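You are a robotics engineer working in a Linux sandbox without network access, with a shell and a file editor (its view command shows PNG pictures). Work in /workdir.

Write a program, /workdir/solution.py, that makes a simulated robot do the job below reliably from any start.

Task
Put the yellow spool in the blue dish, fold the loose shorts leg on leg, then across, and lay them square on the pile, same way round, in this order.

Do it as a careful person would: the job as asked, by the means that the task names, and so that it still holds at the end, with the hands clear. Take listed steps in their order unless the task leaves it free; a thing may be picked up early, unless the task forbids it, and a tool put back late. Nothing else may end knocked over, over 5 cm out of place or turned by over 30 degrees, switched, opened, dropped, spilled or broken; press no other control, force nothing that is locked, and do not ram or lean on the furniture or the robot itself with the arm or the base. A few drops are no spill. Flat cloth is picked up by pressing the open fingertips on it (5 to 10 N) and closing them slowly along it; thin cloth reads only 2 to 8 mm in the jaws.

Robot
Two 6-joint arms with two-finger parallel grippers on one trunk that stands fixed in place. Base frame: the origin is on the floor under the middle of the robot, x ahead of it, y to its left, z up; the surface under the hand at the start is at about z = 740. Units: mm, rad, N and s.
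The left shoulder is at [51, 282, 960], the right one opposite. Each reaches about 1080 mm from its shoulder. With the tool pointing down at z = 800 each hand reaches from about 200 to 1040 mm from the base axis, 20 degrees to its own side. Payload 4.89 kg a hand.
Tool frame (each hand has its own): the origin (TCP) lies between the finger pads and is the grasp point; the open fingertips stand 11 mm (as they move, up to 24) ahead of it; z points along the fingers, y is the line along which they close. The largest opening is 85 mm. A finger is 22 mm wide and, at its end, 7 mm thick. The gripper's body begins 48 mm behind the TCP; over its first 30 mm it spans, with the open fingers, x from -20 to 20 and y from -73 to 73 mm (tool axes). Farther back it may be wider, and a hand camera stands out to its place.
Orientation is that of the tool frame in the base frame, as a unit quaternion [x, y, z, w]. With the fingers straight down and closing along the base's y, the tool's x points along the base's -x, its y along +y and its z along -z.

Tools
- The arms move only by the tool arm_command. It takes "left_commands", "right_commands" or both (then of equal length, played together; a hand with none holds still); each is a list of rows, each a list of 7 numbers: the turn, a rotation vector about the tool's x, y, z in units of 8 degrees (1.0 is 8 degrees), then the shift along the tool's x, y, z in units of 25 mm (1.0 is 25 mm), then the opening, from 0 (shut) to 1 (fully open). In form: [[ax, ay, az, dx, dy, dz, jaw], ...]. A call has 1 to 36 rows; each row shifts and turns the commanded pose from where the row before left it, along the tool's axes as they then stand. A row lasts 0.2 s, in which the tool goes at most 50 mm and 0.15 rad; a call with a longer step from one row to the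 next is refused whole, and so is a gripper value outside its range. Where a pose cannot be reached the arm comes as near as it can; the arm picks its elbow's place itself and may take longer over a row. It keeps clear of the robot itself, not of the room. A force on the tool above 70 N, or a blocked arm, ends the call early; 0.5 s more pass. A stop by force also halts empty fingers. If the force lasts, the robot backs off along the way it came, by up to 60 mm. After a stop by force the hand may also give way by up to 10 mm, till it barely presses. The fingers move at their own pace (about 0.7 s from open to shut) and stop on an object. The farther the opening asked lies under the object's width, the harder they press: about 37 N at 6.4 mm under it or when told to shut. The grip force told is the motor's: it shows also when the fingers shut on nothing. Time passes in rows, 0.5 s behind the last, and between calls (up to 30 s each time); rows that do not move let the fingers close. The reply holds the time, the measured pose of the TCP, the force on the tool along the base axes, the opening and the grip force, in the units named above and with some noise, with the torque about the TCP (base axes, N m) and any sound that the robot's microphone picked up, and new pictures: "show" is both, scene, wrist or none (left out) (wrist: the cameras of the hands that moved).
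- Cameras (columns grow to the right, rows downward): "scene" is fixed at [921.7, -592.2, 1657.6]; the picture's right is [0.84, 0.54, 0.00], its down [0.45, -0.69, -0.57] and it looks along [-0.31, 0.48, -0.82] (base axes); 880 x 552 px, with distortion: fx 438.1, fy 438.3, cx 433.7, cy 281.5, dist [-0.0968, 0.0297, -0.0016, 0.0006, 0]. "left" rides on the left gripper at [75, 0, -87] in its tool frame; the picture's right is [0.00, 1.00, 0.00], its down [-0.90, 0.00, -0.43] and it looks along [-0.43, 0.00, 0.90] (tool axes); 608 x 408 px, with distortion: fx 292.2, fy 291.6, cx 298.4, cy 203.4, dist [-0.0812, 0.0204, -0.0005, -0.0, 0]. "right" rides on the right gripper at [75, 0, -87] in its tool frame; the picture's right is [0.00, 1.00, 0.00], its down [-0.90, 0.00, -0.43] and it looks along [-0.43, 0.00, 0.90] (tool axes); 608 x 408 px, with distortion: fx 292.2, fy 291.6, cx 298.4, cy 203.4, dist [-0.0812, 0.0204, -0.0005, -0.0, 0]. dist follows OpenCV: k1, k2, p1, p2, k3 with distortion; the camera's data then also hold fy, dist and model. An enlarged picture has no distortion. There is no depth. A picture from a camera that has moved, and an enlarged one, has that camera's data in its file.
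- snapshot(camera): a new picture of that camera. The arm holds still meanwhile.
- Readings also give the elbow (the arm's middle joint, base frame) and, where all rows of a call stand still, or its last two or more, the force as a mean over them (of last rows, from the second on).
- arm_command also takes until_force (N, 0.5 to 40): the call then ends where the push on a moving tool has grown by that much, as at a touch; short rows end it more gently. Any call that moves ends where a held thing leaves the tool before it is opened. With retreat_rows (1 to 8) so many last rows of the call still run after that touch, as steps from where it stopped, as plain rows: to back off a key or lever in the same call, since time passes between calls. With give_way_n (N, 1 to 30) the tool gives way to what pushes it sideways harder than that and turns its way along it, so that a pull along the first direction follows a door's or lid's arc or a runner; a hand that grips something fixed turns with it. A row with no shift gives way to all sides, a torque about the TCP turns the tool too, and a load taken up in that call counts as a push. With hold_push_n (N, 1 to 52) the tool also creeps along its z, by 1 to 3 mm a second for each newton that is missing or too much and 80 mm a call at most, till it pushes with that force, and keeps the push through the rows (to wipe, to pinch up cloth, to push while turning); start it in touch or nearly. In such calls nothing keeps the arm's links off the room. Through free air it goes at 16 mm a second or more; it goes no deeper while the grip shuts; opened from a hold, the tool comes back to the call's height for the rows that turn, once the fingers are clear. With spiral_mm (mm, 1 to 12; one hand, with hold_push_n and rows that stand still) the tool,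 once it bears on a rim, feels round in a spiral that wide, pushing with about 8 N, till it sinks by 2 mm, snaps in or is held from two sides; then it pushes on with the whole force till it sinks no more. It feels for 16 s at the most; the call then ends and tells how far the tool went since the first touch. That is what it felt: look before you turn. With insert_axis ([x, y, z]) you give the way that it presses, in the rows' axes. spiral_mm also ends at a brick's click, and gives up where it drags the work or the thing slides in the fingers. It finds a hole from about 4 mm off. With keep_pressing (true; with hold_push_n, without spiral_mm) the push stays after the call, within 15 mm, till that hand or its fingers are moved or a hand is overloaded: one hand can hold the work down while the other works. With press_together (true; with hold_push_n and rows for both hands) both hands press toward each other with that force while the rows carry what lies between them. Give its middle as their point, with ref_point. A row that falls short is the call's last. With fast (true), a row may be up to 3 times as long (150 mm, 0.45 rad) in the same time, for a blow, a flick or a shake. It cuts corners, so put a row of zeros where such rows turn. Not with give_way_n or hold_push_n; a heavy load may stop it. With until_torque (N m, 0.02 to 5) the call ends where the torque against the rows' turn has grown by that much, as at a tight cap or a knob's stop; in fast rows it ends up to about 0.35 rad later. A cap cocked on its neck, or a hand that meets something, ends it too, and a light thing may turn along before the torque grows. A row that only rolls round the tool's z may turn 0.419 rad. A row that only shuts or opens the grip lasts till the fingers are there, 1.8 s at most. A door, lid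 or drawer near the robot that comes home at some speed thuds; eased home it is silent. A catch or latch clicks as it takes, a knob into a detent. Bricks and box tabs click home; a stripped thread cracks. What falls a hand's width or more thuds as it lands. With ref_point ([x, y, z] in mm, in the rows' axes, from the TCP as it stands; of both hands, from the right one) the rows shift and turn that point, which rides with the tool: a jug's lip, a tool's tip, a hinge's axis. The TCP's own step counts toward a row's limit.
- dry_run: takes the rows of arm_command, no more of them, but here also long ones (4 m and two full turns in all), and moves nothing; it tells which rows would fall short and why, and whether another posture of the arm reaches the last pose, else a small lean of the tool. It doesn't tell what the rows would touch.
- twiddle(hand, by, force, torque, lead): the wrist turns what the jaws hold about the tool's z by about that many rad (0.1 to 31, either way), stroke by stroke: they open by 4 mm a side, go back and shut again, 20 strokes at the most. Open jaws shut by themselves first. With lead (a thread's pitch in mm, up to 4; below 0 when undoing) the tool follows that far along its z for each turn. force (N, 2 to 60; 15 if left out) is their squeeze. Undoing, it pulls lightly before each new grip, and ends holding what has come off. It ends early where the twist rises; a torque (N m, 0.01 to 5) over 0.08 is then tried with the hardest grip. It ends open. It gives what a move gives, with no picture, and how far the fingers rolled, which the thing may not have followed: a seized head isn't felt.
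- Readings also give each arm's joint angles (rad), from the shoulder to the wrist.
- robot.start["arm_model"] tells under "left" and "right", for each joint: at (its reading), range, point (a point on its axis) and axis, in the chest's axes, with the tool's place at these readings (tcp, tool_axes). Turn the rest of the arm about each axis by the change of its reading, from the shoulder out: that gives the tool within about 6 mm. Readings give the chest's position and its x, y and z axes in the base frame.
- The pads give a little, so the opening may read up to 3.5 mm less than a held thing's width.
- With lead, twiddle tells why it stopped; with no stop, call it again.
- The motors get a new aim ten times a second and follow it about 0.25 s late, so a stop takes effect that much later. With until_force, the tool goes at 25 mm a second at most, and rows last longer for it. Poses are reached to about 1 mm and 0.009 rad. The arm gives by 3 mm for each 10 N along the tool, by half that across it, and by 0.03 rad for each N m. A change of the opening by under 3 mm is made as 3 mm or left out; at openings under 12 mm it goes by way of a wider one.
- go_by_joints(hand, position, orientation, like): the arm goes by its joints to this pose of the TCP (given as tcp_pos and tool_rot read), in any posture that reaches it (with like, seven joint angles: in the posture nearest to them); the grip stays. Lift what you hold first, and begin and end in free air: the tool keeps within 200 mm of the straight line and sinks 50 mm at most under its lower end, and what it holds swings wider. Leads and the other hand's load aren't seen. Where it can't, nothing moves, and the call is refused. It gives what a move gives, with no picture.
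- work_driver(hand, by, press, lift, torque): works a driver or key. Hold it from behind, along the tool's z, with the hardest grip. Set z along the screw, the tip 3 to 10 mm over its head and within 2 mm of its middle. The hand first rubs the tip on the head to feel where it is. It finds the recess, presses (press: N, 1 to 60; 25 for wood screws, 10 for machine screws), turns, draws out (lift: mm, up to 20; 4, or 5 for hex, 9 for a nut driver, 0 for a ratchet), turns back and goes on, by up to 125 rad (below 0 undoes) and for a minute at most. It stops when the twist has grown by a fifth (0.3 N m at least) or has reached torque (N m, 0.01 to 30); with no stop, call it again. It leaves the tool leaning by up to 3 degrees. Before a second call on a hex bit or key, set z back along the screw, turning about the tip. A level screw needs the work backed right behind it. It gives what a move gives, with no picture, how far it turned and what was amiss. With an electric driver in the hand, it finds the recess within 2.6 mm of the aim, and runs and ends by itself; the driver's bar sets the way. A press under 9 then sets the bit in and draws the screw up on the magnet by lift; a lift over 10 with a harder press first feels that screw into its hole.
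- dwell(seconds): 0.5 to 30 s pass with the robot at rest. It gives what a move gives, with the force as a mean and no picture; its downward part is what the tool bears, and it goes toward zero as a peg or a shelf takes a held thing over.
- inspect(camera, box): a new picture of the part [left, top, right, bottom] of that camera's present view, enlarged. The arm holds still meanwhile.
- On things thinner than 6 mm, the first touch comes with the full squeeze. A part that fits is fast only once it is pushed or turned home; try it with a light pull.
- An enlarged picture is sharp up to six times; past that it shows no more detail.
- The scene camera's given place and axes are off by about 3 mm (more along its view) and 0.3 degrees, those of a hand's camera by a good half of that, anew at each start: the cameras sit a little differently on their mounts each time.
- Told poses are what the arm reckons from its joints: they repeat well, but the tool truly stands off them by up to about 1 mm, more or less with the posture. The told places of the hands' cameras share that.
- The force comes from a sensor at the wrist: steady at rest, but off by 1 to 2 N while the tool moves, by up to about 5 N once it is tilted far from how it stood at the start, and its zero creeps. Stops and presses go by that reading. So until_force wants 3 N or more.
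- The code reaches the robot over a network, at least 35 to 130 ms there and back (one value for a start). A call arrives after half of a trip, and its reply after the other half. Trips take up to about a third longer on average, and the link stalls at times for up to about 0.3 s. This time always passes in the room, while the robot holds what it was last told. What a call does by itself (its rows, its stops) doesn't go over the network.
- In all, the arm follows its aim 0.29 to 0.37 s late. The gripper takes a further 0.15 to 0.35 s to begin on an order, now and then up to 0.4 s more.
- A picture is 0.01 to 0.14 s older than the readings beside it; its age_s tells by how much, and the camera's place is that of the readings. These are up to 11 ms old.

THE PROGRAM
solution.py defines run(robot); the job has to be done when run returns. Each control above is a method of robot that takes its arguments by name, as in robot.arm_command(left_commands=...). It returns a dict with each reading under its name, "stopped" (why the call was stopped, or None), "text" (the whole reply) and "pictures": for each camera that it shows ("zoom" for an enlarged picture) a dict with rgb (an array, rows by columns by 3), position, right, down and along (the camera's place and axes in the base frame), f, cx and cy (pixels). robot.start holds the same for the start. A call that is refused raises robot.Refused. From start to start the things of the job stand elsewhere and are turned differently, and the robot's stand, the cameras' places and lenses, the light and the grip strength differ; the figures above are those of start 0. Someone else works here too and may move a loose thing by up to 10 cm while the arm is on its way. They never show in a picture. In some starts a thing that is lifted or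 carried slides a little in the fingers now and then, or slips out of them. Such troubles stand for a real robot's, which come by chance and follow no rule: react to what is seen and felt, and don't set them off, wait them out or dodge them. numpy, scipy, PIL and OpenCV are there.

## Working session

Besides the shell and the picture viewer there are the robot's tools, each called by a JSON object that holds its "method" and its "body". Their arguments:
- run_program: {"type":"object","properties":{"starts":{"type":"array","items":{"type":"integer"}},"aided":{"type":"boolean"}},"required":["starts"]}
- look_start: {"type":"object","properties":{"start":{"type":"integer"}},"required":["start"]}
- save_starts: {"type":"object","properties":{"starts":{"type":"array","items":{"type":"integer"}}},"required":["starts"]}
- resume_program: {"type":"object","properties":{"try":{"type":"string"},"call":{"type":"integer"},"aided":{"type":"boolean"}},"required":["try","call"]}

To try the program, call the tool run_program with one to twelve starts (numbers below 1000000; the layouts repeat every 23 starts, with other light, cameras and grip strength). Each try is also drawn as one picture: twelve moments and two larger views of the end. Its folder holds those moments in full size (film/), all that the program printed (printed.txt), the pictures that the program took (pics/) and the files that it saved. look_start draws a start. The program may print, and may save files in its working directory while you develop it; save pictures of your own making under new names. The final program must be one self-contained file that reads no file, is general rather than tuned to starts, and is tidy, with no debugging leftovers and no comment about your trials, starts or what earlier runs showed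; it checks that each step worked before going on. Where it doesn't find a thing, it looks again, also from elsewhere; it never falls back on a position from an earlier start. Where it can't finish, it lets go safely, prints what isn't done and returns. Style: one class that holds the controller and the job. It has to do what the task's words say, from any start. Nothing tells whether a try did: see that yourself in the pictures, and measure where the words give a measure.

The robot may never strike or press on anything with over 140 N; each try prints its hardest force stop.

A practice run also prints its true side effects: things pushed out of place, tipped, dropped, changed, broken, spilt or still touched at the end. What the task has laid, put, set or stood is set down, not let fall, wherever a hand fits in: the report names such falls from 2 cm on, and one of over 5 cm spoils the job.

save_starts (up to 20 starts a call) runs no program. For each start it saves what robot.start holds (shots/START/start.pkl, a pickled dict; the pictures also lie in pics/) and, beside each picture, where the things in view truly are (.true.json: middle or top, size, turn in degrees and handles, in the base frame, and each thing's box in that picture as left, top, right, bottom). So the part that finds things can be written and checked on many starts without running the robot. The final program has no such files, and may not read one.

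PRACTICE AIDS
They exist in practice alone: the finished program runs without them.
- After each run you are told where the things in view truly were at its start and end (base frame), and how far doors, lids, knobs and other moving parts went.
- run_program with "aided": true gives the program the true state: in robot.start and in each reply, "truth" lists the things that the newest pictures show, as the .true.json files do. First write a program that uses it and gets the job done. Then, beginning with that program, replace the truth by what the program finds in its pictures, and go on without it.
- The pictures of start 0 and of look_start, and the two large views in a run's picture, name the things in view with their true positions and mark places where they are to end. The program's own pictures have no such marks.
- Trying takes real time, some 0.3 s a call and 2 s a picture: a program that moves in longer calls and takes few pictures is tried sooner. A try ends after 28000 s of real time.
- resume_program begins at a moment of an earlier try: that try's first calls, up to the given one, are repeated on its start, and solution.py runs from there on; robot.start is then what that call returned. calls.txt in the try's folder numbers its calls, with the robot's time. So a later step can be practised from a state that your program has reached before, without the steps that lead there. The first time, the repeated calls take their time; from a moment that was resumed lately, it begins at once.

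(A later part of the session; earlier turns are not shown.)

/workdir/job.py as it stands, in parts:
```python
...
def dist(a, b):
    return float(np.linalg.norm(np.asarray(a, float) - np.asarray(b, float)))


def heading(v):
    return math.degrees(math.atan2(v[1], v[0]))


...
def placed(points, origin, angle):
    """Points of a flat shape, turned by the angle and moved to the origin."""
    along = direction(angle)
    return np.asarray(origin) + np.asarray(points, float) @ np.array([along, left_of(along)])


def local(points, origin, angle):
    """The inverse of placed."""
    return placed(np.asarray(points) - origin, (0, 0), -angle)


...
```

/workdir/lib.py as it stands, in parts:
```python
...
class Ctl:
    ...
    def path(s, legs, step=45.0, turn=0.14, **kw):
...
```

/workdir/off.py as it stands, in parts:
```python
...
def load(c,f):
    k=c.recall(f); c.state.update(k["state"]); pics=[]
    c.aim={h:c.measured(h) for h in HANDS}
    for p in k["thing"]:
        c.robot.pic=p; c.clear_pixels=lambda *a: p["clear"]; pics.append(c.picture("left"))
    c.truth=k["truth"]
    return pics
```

```bash
cd /workdir && cp job.py v/job_025.py && cat v/o.py; cat v/t.py; cat v/sum.py; cat v/e.py; cat off.py; python3 v/sum.py runs/025_start*; ls runs/025_start49
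```

```text
import sys; sys.path.insert(0,"/workdir")
from off import *
c=offline(); r="runs/025_start"
sets={"H":(HALVED,[r+f for f in ("48/k_19*","49/k_19*","51/k_19*","53/k_15*","55/k_23*","66/k_17*","68/k_23*")]),
      "F":(FOLDED,[r+f for f in ("48/k_22*","49/k_22*","51/k_22*")]+["runs/024_start"+f for f in ("32/k_27*","37/k_24*","40/k_18*","33/k_36*")]),
      "Z":(SPREAD,[r+f for f in ("49/k_16*","51/k_16*","56/k_16*","63/k_14*","57/k_16*","60/k_22*")])}
ims=[]
for n,(shape,fs) in sets.items():
    im=np.full((640,640,3),255,np.uint8); off={"H":(80,120),"F":(180,480),"Z":(80,320)}[n]
    for i,f in enumerate(fs):
        pics=load(c,glob.glob(f)[0]); view=c.chart(pics); cloth=c.loose_cloth(view); o,a,m=c.fit(shape,cloth)
        q=local(outline(cloth),o,a); print(n,f[5:],round(a),round(m),q.min(0),q.max(0))
        cv2.polylines(im,[np.int32(q+off)],True,[int(x) for x in np.random.RandomState(i).randint(0,220,3)],1,cv2.LINE_AA)
    cv2.polylines(im,[np.int32(shape+off)],True,(0,0,255),2)
    for g in range(-300,551,50):
        cv2.line(im,(g+off[0],0),(g+off[0],8),(0,0,0)); cv2.putText(im,str(g),(g+off[0]-10,20),0,0.3,(0,0,0)); cv2.line(im,(0,g+off[1]),(8,g+off[1]),(0,0,0)); cv2.putText(im,str(g),(10,g+off[1]+3),0,0.3,(0,0,0))
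    ims.append(im)
row=[]
for d,i,j in (("024_start32",-2,-1),("024_start33",-2,-1),("024_start34",-2,-1),("024_start40",-2,-1),("025_start48",0,1),("025_start49",0,1)):
    fs=sorted(glob.glob(f"runs/{d}/k_*_pile.pkl")); vs=[c.chart(load(c,fs[k]),40) for k in (i,j)]
    L=[np.log(v["tint"].mean(2)+0.02) for v in vs]; hp=[blur(l,1.5)-blur(l,7) for l in L]
    cc=blur(hp[0]*hp[1],7)/np.sqrt(blur(hp[0]**2,7)*blur(hp[1]**2,7)+1e-6)
    g=(c.stripes(vs[1],np.ones_like(vs[1]["seen"]))/(direction(c.target[1])@[1,1j])**2).real
    P=placed(np.dstack(np.meshgrid(np.linspace(350,-80,320),np.linspace(70,-360,320),indexing="ij")),*c.target)
    a=np.clip(sample(vs[1]["tint"].mean(2),P),0,1)**.6*255; b=np.clip(sample(blur(np.abs(blur(L[0],1)-blur(L[1],1)),5),P)*900,0,255)
    row.append(np.vstack([a,b,np.clip(sample(cc,P),0,1)*255]).astype(np.uint8))
cv2.imwrite("v/s.jpg",np.vstack([np.hstack(ims),np.dstack([np.hstack(row)]*3)]))
import sys; sys.path.insert(0,"/workdir")
from off import *
class F(Dev):
    def move(self,*legs,**o):
        if not self.feasible(legs): print("   INFEASIBLE move", sys._getframe(1).f_code.co_name, sys._getframe(2).f_code.co_name, [{h:(np.round(v[0]) if v and v[0] is not None else None) for h,v in l.items() if h in HANDS} for l in legs])
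        for h,t in self.tracks(legs).items(): self.aim[h]=t[-1][:2]; self.jaw[h]=t[-1][2]
    def expect_cloth(self,h): pass
    show=keep=peek=snap=lambda *a,**k: None
    def gap(self,h): return 10
    def stretch(self,m): return m-50
    def take_tail(self,h,way): self.pinch_corner(h,[(self.pos(OTHER[h])[:2]-450*way,way)])
    def lay(self,end,angle,*a): self.last=(end,angle); return super().lay(end,angle,*a)
    def look_at_shorts(self,h): self.up(); return None, self.zipped
    def up(self): self.travel({x:self.view_pose(x,(650,SIDE[x]*200+100),660) for x in HANDS})
    def measure_pile(self): self.travel({"left":self.rest_pose("left"),"right":self.view_pose("right",GRID[self.pile].mean(0),500)})
L=json.load(open("/workdir/v/layouts.json")); mode=sys.argv[1]
for n in (sys.argv[2:] or L):
    l=L[n]; c=offline(F); t=time.time(); A=l["angle"]; c.target=(placed((-1,14),l["origin"],A),A); c.pile=filled(placed(FOLDED,*c.target)); c.dish=(np.array(l["dish"]),l["dish_yaw"])
    far=l["table"][1][0] if l["table"] else round((l["dish"][0]+258)/50)*50+4
    c.table=np.array([[far-758,-950],[far,l["table"][1][1] if l["table"] else 648.]]); c.wall=far-15; c.mark_obstacles(); c.shorts_at=np.array([far-400,250.])
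    print(n,c.table.tolist()); c.note=lambda *a: print("    ",*a) if a[0] not in ("trail","lay","bridge") and (mode!="pile" or a[0]=="pile plan") else None
    m=filled(c.shorts_at+np.array([110*direction(a) for a in range(0,360,30)]))
    try:
      if mode=="all":
        c.shake_out(m); c.up(); c.shorts_at=np.array([far-400,250.]); c.shake_out(m); e,a=c.last; c.up()
        m=filled(placed([(0,-310),(400,-178),(400,178),(0,310)],e,a))
        print("     hems", c.lay_by_hems(m,placed([(0,-310),(460,300)],e,a))); e,a=c.last; c.up(); m=filled(placed([(0,-310),(400,-178),(400,178),(0,310)],e,a))
        assert c.lay_by_waist(m,placed([(400,-178),(400,178)],e,a)); e,a=c.last; o=e+15*direction(a); a+=180; c.up()
        c.zipped=filled(placed(np.vstack([OUTER_SEAM,OUTER_SEAM[::-1]*(1,-1)]),o,a))
        assert c.fold_leg_on_leg(filled(placed(SPREAD,o,a)),o,a); c.up(); a=195; o=c.shorts_at-placed((230,120),(0,0),a)
      else: a=195; o=np.array([far-758+480,200.])
      c.up(); assert c.fold_across(filled(placed(HALVED,o,a)),o,a); c.up(); o=c.shorts_at+(-130,145)
      assert c.lay_on_pile(filled(placed(FOLDED,o,0)),o,0); c.measure_pile()
    except (RuntimeError,AssertionError,TypeError) as e: print("   ERR",repr(e),e.__traceback__.tb_lineno)
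    print("  t",round(time.time()-t,1))
import sys,re
for d in sys.argv[1:]:
    out=[]; k=None; seen=set()
    for l in open(d+"/log.txt"):
        m=re.match(r"\[\s*\d+\s+([\d.]+)\] (.*)",l)
        if not m: continue
        t,r=float(m[1]),m[2]
        if r.startswith("kept") and r.endswith("look"): k=r.split()[1]; out.append(f"\n   {t:.0f} k{k}")
        elif r.startswith("fit"):
            n=r.split()[1]; mm=re.search(r"misfit ([\d.]+) area ([\d.]+)",r); out.append({"23":"S","13":"H","9":"F"}[n]+f"{float(mm[1]):.0f}/{float(mm[2])/1000:.0f}")
        elif r.startswith("edges"): out.append("e["+",".join(x[0] for x in re.findall(r"'(seam|waist)'",r))+"]")
        elif r.startswith("trail"): out.append("trail")
        elif r.startswith("lay "): out.append("lay"+r.split("span")[1].split(".")[0].replace(" ",""))
        elif r.startswith("fold "): out.append("FOLD")
        elif r.startswith("bridge"): out.append("br"+str(re.findall(r"int64\((\d+)\), np.float64\((\d+)",r)).replace("'","").replace(" ",""))
        elif r.startswith("flaps"): out.append(r)
        elif r.startswith("pile plan"): out.append("PILE "+r[10:50])
        elif r.startswith("on pile"): out.append("\n     "+re.sub(r"(\.\d)\d+",r"\1",r))
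        elif r.startswith("ERROR"): out.append("!"+r[6:60])
        elif "70 N" in r: out.append("!70N")
    s=" ".join(out)
    print(d, s if "-l" in sys.argv[0] else s.replace("\n   ","| "))
import sys,glob,pickle,cv2,numpy as np
ims=[]
for d in sys.argv[2:]:
    fs=sorted(glob.glob(d+"/k_*_pile.pkl"))
    for f in fs[-2:]:
        k=pickle.load(open(f,"rb")); im=(np.clip(k["thing"][0]["rgb"]/200.,0,1)**0.6*255).astype(np.uint8)[...,::-1].copy()
        cv2.putText(im,f[5:],(3,14),0,0.5,(0,0,255),1); ims.append(im)
ims+=[np.zeros_like(ims[0])]*(-len(ims)%4)
cv2.imwrite(sys.argv[1],np.vstack([np.hstack([cv2.resize(i,(480,322)) for i in ims[j:j+4]]) for j in range(0,len(ims),4)]))
from dev import *
import glob
class _R:
    def snapshot(self, camera): return {"pictures": {camera: self.pic}}
def offline(cls=Dev):
    r=_R(); r.start=pickle.load(open("/workdir/shots/0/start.pkl","rb")); c=cls(r); c.note=lambda *a: None; return c
def load(c,f):
    k=c.recall(f); c.state.update(k["state"]); pics=[]
    c.aim={h:c.measured(h) for h in HANDS}
    for p in k["thing"]:
        c.robot.pic=p; c.clear_pixels=lambda *a: p["clear"]; pics.append(c.picture("left"))
    c.truth=k["truth"]
    return pics
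runs/025_start48 | 36 k4 S322/41 e[] trail trail lay590 | 118 k10 S207/150 e[s] lay590 | 148 k12 S235/170 e[w] lay293 | 174 k14 S58/199 br[(44,156),(58,124)] !stopped in row 1 (right hand): the held thing left the | 197 k16 S80/201 br[(38,32),(38,32)] FOLD | 227 k19 H33/117 flaps 0.0 FOLD | 250 k22 F20/75 F6/72 PILE 20 (7.5, 51, 0, [(28, 20), (-12, 20)], [ |   on pile 0.9 27.5 lag 28.3 near-left 6.4 near 27.4 13.5 far -1.7 right -3.5 !the shorts are not in the hand |   on pile 0.9 27.5 lag 28.3 near-left 4.8 near 26.9 12.7 far -1.8 right -3.5
runs/025_start49 | 39 k4 S343/40 e[] trail trail lay590 | 119 k10 S285/163 e[s] lay590 | 150 k12 S242/174 e[w,s,s] lay277 | 176 k14 S22/211 br[(44,148),(58,120)] | 197 k16 br[(36,32),(36,32)] FOLD | 226 k19 H30/114 flaps 0.0 FOLD | 248 k22 F27/74 F6/72 PILE 0 (0.2, 0, 0, [(32, 6), (-12, 20)], [[32 |   on pile 1.0 12.0 lag 0.3 near-left 7.6 near 9.4 12.5 far 10.7 right -3.2
runs/025_start51 | 37 k4 S326/39 e[] trail trail lay590 | 112 k10 S230/141 e[s] lay590 | 138 k12 S131/172 e[w,s] lay269 | 163 k14 S20/219 br[(44,108),(58,52)] | 185 k16 br[(0,32),(0,32)] FOLD | 213 k19 H35/114 flaps 0.0 FOLD | 238 k22 F67/71 H115/71 S309/71 e[] trail trail lay590 | 315 k28 S257/105 e[w,w] lay337
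runs/025_start53 | 29 k2 S342/40 e[] trail trail lay590 | 93 k8 S131/176 e[w,s] lay270 | 117 k10 S22/210 br[(44,148),(58,108)] | 134 k12 br[(28,32),(28,32)] FOLD | 161 k15 H35/119 S273/119 e[s,s] lay575 | 194 k17 S138/167 e[] trail trail lay533 | 270 k23 S228/131 e[] trail trail
runs/025_start55 | 28 k2 S343/40 e[] trail trail lay590 | 102 k8 S219/147 e[s] lay590 | 130 k10 S234/171 e[w,s] lay273 | 156 k12 S50/199 br[(44,156),(56,124)] !stopped in row 1 (right hand): the held thing left the | 176 k14 S87/200 e[w,s,s] lay590 | 205 k16 S130/175 e[s,w,s] lay251 | 230 k18 S58/193 br[(42,160),(58,124)] | 254 k20 br[(18,32),(18,32)] FOLD | 287 k23 H31/117 flaps 0.0 FOLD | 316 k26 F57/75 H90/75 S287/75 e[] trail
runs/025_start56 | 36 k4 S342/40 e[] trail trail lay590 | 114 k10 S224/139 e[s] !70N lay590 | 144 k12 S124/178 e[w,s,s] lay284 | 171 k14 S25/221 br[(44,132),(58,88)] !stopped in row 1 (right hand): the held thing left the | 197 k16 S136/221 e[s,w,s] lay590 | 229 k18 S229/144 e[s] !70N lay590 | 256 k20 S137/169 e[w,s] lay280 | 283 k22 S57/200 br[(44,140),(58,108)] !stopped in row 1 (right hand): the held thing left the | 307 k24 S116/200 e[w,s,s] trail trail
runs/025_start57 | 40 k4 S339/39 e[] trail trail lay590 | 117 k10 S205/143 e[s] lay590 | 144 k12 S131/172 e[w,s] lay274 | 172 k14 S35/222 br[(44,148),(58,116)] !stopped in row 1 (right hand): the held thing left the | 199 k16 S96/218 e[w,s,s] !the shorts are not in the hand | 240 k18 S305/54 e[w] trail trail lay590 | 313 k24 S238/174 e[w,s,s] lay281 | 339 k26 S64/195 br[(44,156),(56,132)]
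runs/025_start60 | 36 k4 S340/40 e[] trail trail lay590 | 111 k10 S229/147 e[s] lay590 | 138 k12 S115/175 e[w,s] lay294 | 164 k14 S48/218 br[(44,156),(56,124)] !stopped in row 1 (right hand): the held thing left the | 186 k16 S83/216 e[w,s] lay590 | 216 k18 S241/180 e[w,s] lay274 | 242 k20 S24/217 br[(42,164),(58,132)] !stopped in row 1 (right hand): the held thing left the | 268 k22 S66/217 br[(44,32),(44,32)] FOLD !stopped in row 2 (right hand): the held thing left the | 296 k24 S175/215 e[s,s,w] lay590 | 326 k26 S145/142 e[s] trail trail
runs/025_start63 | 33 k2 S334/40 e[] trail trail lay590 | 108 k8 S203/136 e[s] lay590 | 136 k10 S236/161 e[w] lay283 | 162 k12 S28/219 br[(44,132),(58,92)] !stopped in row 1 (right hand): the held thing left the | 186 k14 S130/219 e[s,w,s] lay590 | 215 k16 S170/132 e[] trail trail lay590 | 291 k22 S191/145 e[s] lay590 | 318 k24 S122/171 e[w] lay279 | 346 k26 S16/212 br[(44,136),(58,92)]
runs/025_start64 | 36 k4 S344/40 e[] trail trail lay590 | 104 k10 S219/148 e[s] lay590 | 133 k12 S159/158 e[] trail trail lay590 | 213 k18 S247/93 e[] trail trail lay590 | 292 k24 S253/95 e[] trail trail
runs/025_start66 | 40 k4 S342/41 e[] trail trail lay590 | 109 k10 S231/186 e[w,s,s] lay285 | 136 k12 S48/196 br[(44,152),(58,120)] | 158 k14 br[(26,32),(26,32)] FOLD | 187 k17 H33/115 flaps 0.0 FOLD | 211 k20 F100/103 H82/103 S280/103 e[] trail trail lay590 | 290 k26 S301/161 e[w,s] lay274 | 317 k28 S47/198 br[(44,136),(58,96)] | 337 k30 br[(14,32),(14,32)] FOLD
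runs/025_start68 | 32 k2 S352/40 e[] trail trail lay590 | 106 k8 S136/176 e[s] lay590 | 133 k10 S232/170 e[s] lay446 | 162 k12 S110/185 e[w,s] lay590 | 196 k14 S227/142 e[s] lay590 | 226 k16 S128/171 e[w,s] lay269 | 251 k18 S37/204 br[(44,140),(58,104)] | 274 k20 br[(18,32),(18,32)] FOLD | 302 k23 H23/115 flaps 0.0 FOLD | 326 k26 F65/70 H95/70 S292/70 e[] trail
calls.txt
film
film.png
k_04_look.pkl
k_06_tail.pkl
k_08_tail.pkl
k_10_look.pkl
k_12_look.pkl
k_14_look.pkl
k_16_look.pkl
k_19_look.pkl
k_22_look.pkl
k_24_pile.pkl
k_26_pile.pkl
log.txt
m_01_survey.png
m_02_survey.png
m_03_survey.png
m_05_look.png
m_07_tail.png
m_09_tail.png
m_11_look.png
m_13_look.png
m_15_look.png
m_17_look.png
m_20_look.png
m_23_look.png
m_27_end.png
p_18_hung_scene.jpg
p_21_hung_scene.jpg
p_25_carried_scene.jpg
pics
printed.txt
solution.py
```

```bash
cd /workdir && python3 v/o.py; ls runs/025_start49/film; cat runs/025_start49/printed.txt | tail -20; cat shots/3/*/*scene*.true.json 2>/dev/null | head -80; ls shots/3 shots/3/*
```

```text
H 025_start48/k_19* -163 33 [-9.4 -6.6] [480.3 282.3]
H 025_start49/k_19* -163 30 [-8.  -8.2] [476.6 281.1]
H 025_start51/k_19* -162 35 [-12.3  -4.4] [478.7 283.2]
H 025_start53/k_15* -158 35 [-7.1 -4.6] [492.6 276.4]
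H 025_start55/k_23* -154 31 [-7.7 -6.1] [475.4 279.9]
H 025_start66/k_17* -158 33 [-6.1 -6.5] [486.6 279.5]
H 025_start68/k_23* -160 23 [ -6.7 -12.6] [481.5 288.5]
F 025_start48/k_22* 2 20 [  -9.6 -290.7] [283.9   0.3]
F 025_start49/k_22* 2 27 [ -11.1 -281. ] [291.    2.1]
F 025_start51/k_22* 93 67 [ -11.9 -297.4] [263.3   2.1]
F 024_start32/k_27* 1 20 [ -12.  -290.8] [284.    0.8]
F 024_start37/k_24* -1 14 [  -6.7 -292. ] [275.6   2.1]
F 024_start40/k_18* 1 14 [ -12.  -298.3] [274.4   1.2]
F 024_start33/k_36* 0 20 [ -10.7 -286.3] [277.4  -2.3]
Z 025_start49/k_16* -179 107 [  -6.2 -278.9] [472.9 266.6]
Z 025_start51/k_16* -180 172 [  -6.9 -267.6] [477.7 266.1]
Z 025_start56/k_16* 180 136 [  -8.3 -273.7] [479.3 270.6]
Z 025_start63/k_14* 176 130 [ -10.9 -281.6] [468.4 272.5]
Z 025_start57/k_16* 178 96 [  -8.  -283.1] [478.1 264.9]
Z 025_start60/k_22* 180 66 [  -4.9 -283.5] [468.4 278. ]
00_0s.png
01_18s.png
02_36s.png
03_59s.png
04_94s.png
05_116s.png
06_140s.png
07_170s.png
08_202s.png
09_230s.png
10_272s.png
11_302s.png
The spool is in the dish, and the shorts lie folded on the pile.
{"time_s": 0.0, "things": [{"name": "yellow spool", "centre": [400.0, -153.0, 758.0], "size": [35.0, 35.0, 52.0], "yaw": -16.0, "tilt": 90, "foot_top_z": [740.0, 775.0], "box": [416, 255, 446, 282]}, {"name": "fold dish", "top": [698.0, -320.0, 744.0], "size": [104.0, 84.0], "yaw": -90.0}, {"name": "loose pinstripe shorts", "centre": [403.0, 299.0, 776.0], "corners": [[496.0, 191.0, 743.0], [438.0, 411.0, 741.0], [303.0, 350.0, 793.0], [371.0, 173.0, 741.0]], "top_z": 866.0, "own_corners": [[352.0, 304.0, 741.0], [373.0, 187.0, 741.0], [484.0, 190.0, 744.0], [487.0, 340.0, 742.0]], "lies_open": 0.17, "neck": [433.0, 226.0, 741.0], "box": [269, 424, 427, 568]}, {"name": "blue dish", "centre":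 [698.0, -320.0, 751.0], "size": [110.0, 90.0, 22.0], "yaw": -90.0, "tilt": 0, "foot_top_z": [740.0, 762.0], "box": [294, 174, 349, 215]}]}shots/3/start.pkl

shots/3:
pics
start.pkl

shots/3/pics:
000_left.json
000_left.png
000_left.true.json
000_right.json
000_right.png
000_right.true.json
000_scene.json
000_scene.png
000_scene.true.json
```

View /workdir/runs/025_start49/film.png

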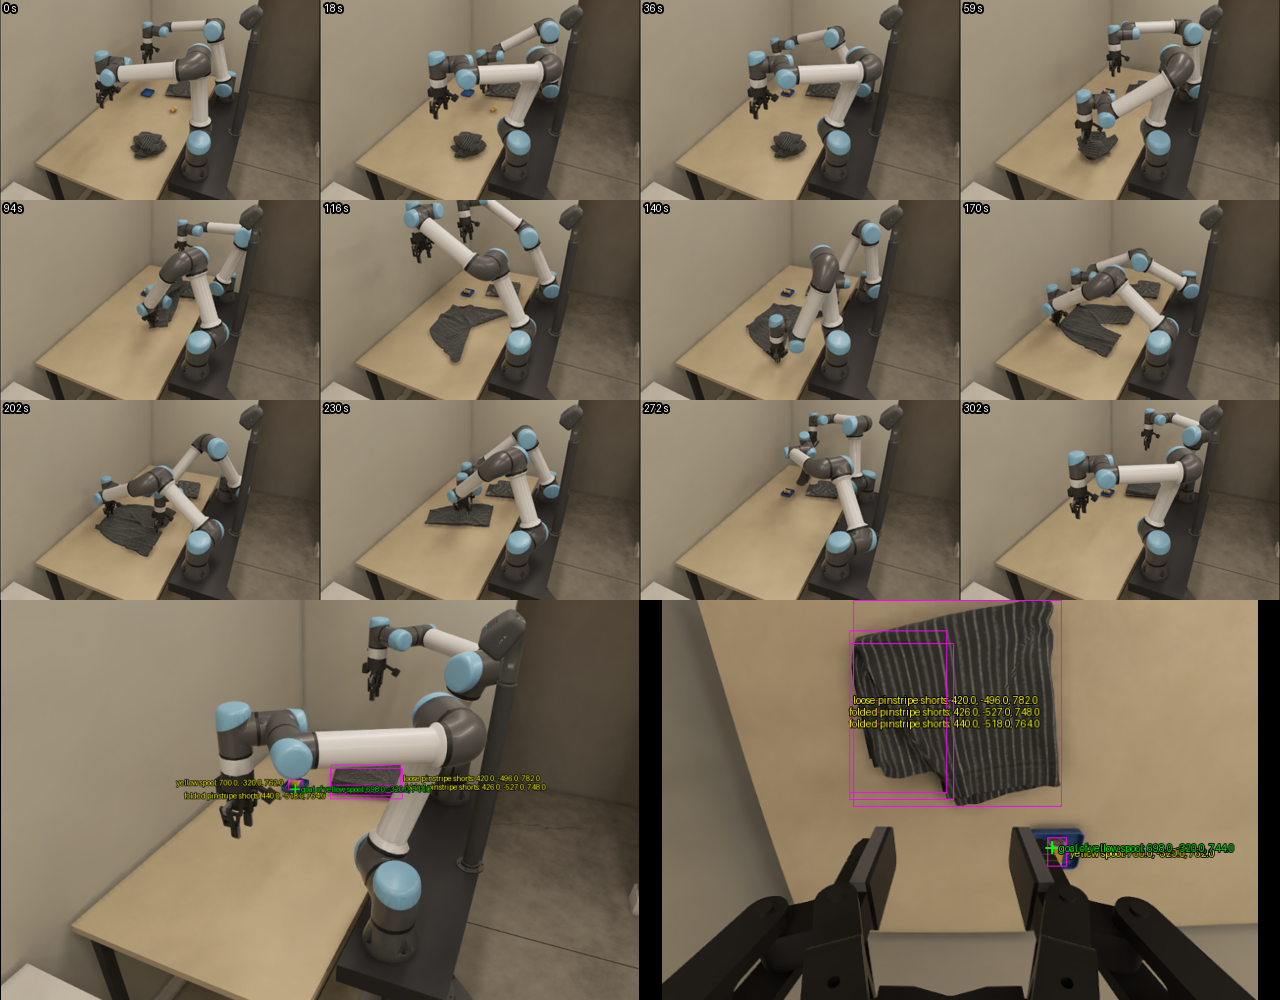

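View /workdir/v/s.jpg

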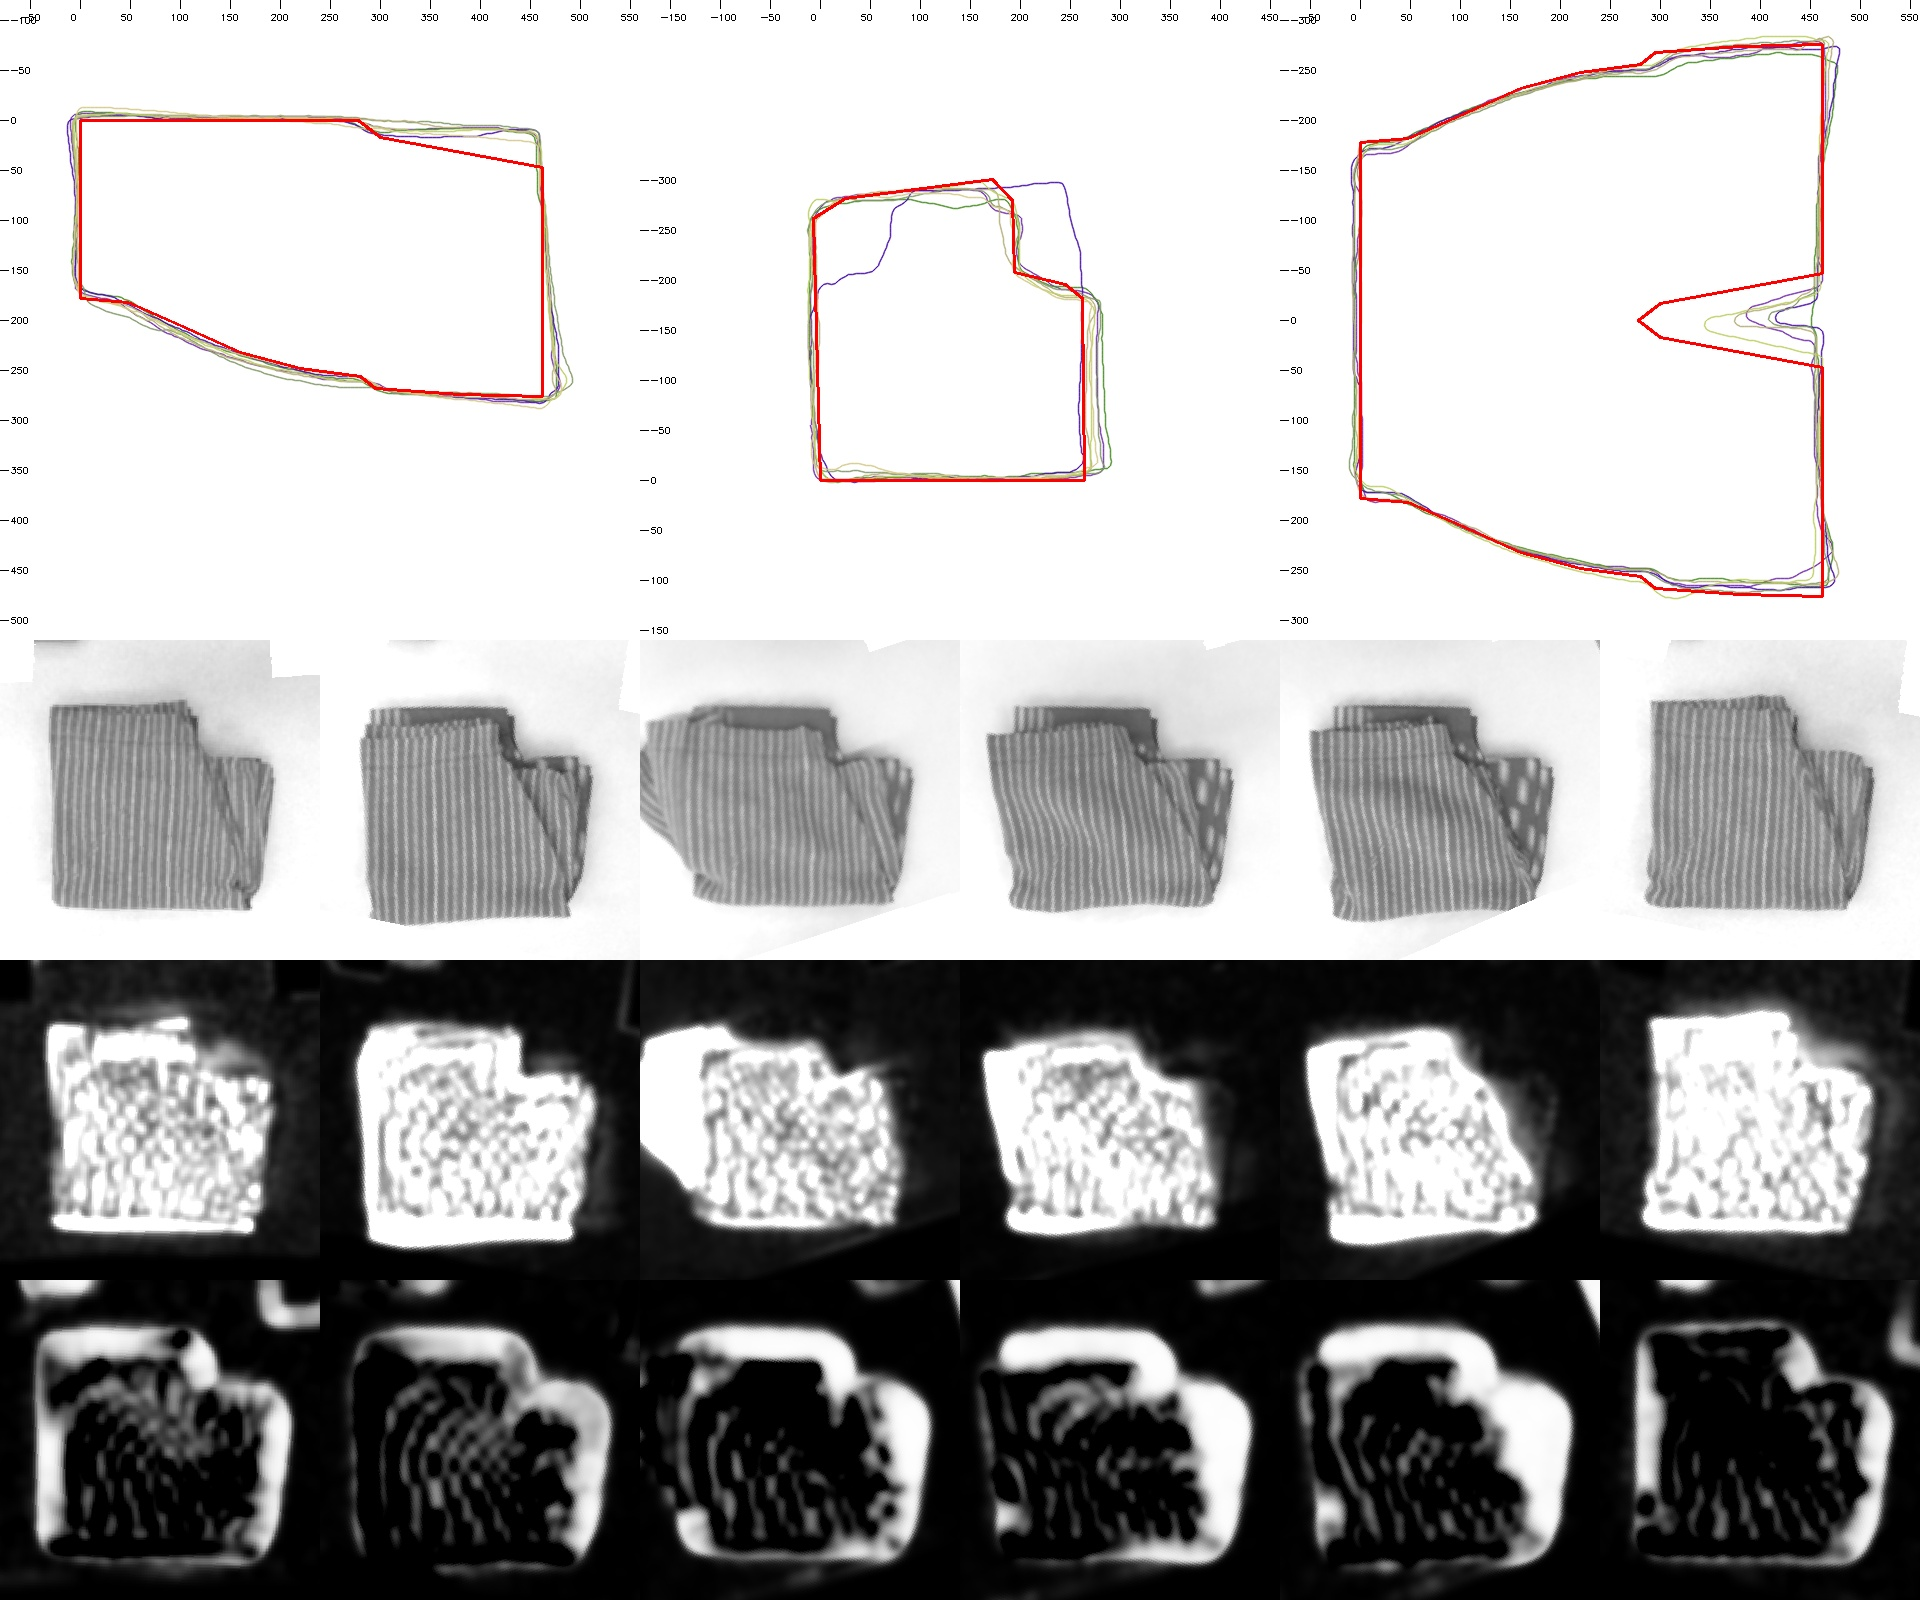

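```bash
cd /workdir && cp solution.py v/solution_stub.py && cat > solution.py <<'E'
import sys, time
sys.path.insert(0, "/workdir")
from dev import *
def run(robot):
    a=time.time()
    robot.dwell(seconds=3)
    print("wall", a%10000, time.time()%10000)
E
python3 - <<'E'
import json,numpy as np
L=json.load(open("/workdir/v/layouts.json"))
import sys; sys.path.insert(0,"/workdir")
from job import *
for n,l in L.items():
    A=l["angle"]; o=placed((-1,14),l["origin"],A)
    nl=placed((28,-20),o,A); fl=placed((264,-20),o,A); s=np.array([51,282])
    print(n, np.round(o), round(A,1), "near",round(dist(nl,s)), "far",round(dist(fl,s)), "dir",round(heading(nl-s)-A), "dish(local)",np.round(local(l["dish"],o,A)), l["table"])
E
```

```text
0 [ 440. -474.] 6.0 near 879 far 993 dir -68 dish(local) [417.  60.] [[348.0, -946.0], [1106.0, 648.0]]
1 [ 283. -410.] 8.0 near 755 far 838 dir -78 dish(local) [423.  31.] [[346.0, -898.0], [954.0, 698.0]]
2 [ 579. -510.] -23.0 near 987 far 1191 dir -33 dish(local) [-123.  176.] [[256.0, -998.0], [1006.0, 600.0]]
3 [ 279. -398.] 12.0 near 741 far 810 dir -81 dish(local) [426. -11.] [[254.0, -900.0], [948.0, 694.0]]
4 [ 537. -422.] 16.0 near 884 far 990 dir -70 dish(local) [340.  61.] [[350.0, -850.0], [1108.0, 742.0]]
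5 [ 405. -430.] 7.0 near 824 far 934 dir -69 dish(local) [392. -38.] None
6 [ 421. -485.] -6.0 near 883 far 1030 dir -57 dish(local) [369. 104.] [[344.0, -1002.0], [1054.0, 598.0]]
7 [ 456. -570.] -1.0 near 973 far 1102 dir -63 dish(local) [443. -43.] [[392.0, -1198.0], [1152.0, 404.0]]
8 [ 506. -387.] 5.0 near 841 far 981 dir -60 dish(local) [101. 218.] [[296.0, -946.0], [1054.0, 652.0]]
9 [ 488. -336.] -1.0 near 789 far 950 dir -53 dish(local) [410.  23.] None
10 [ 323. -627.] 9.0 near 972 far 1036 dir -81 dish(local) [429. -11.] [[252.0, -1154.0], [1004.0, 446.0]]
11 [ 540. -456.] -21.0 near 919 far 1120 dir -35 dish(local) [164. 155.] None
12 [ 278. -371.] -1.0 near 720 far 836 dir -68 dish(local) [420.   8.] [[256.0, -948.0], [952.0, 648.0]]
13 [ 425. -342.] 7.0 near 757 far 884 dir -65 dish(local) [417. -79.] None
14 [ 513. -455.] -8.0 near 903 far 1072 dir -49 dish(local) [320. 131.] None
15 [ 346. -459.] -10.0 near 830 far 978 dir -57 dish(local) [340. 100.] None
16 [ 452. -224.] -7.0 near 680 far 865 dir -44 dish(local) [398.   3.] None
17 [ 696. -387.] -14.0 near 964 far 1170 dir -32 dish(local) [-32. 270.] [[446.0, -950.0], [1202.0, 646.0]]
18 [ 270. -449.] 12.0 near 786 far 846 dir -83 dish(local) [ 414. -110.] None
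19 [ 466. -442.] -5.0 near 867 far 1022 dir -54 dish(local) [325. 101.] [[296.0, -948.0], [1054.0, 648.0]]
20 [ 513. -226.] -19.0 near 721 far 935 dir -29 dish(local) [331.  68.] None
21 [ 308. -367.] 5.0 near 726 far 831 dir -72 dish(local) [388. -37.] [[252.0, -952.0], [954.0, 650.0]]
22 [ 583. -514.] -2.0 near 991 far 1147 dir -54 dish(local) [261. 104.] [[346.0, -998.0], [1106.0, 600.0]]
```

{"method": "resume_program", "body": {"try": "025_start48", "call": 3, "aided": true}}

```text
start 48: the program ran to its end; ended at 6 s after 1 calls; force stops 0; side effects: none; picture: runs/026_start48/film.png
truly, at the start (base frame, mm): yellow spool middle [468.0, -124.0, 758.0], turned -155.0 degrees; fold dish top [535.0, -300.0, 744.0], turned 5.0 degrees; loose pinstripe shorts middle [568.0, 206.0, 776.0], its own corners (two of the hem, then the upper outer ends) [[520.0, 223.0, 741.0], [515.0, 104.0, 741.0], [624.0, 83.0, 744.0], [659.0, 229.0, 742.0]], the middle of its top edge [582.0, 129.0, 741.0], 18% lying open; blue dish middle [535.0, -300.0, 751.0], turned 5.0 degrees
truly, at the end (base frame, mm): yellow spool middle [468.0, -124.0, 758.0], turned -155.0 degrees; fold dish top [535.0, -300.0, 744.0], turned 5.0 degrees; loose pinstripe shorts middle [568.0, 206.0, 776.0], its own corners (two of the hem, then the upper outer ends) [[520.0, 223.0, 741.0], [515.0, 104.0, 741.0], [624.0, 83.0, 744.0], [659.0, 229.0, 742.0]], the middle of its top edge [582.0, 129.0, 741.0], 18% lying open
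wall 8009.669694662094 8012.589254140854
```

{"method": "resume_program", "body": {"try": "025_start49", "call": 3, "aided": true}}

```text
start 49: the program ran to its end; ended at 7 s after 1 calls; force stops 0; side effects: none; picture: runs/027_start49/film.png
truly, at the start (base frame, mm): yellow spool middle [400.0, -153.0, 758.0], turned -16.0 degrees; fold dish top [698.0, -320.0, 744.0], turned -90.0 degrees; loose pinstripe shorts middle [403.0, 299.0, 776.0], its own corners (two of the hem, then the upper outer ends) [[352.0, 304.0, 741.0], [373.0, 187.0, 741.0], [484.0, 190.0, 744.0], [487.0, 340.0, 742.0]], the middle of its top edge [433.0, 226.0, 741.0], 17% lying open; blue dish middle [698.0, -320.0, 751.0], turned -90.0 degrees; folded pinstripe shorts middle [440.0, -518.0, 764.0], turned -78.0 degrees
truly, at the end (base frame, mm): yellow spool middle [400.0, -153.0, 758.0], turned -16.0 degrees; fold dish top [698.0, -320.0, 744.0], turned -90.0 degrees; loose pinstripe shorts middle [403.0, 299.0, 776.0], its own corners (two of the hem, then the upper outer ends) [[352.0, 304.0, 741.0], [373.0, 187.0, 741.0], [484.0, 190.0, 744.0], [487.0, 340.0, 742.0]], the middle of its top edge [433.0, 226.0, 741.0], 17% lying open
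wall 8067.667453765869 8070.334559679031
```

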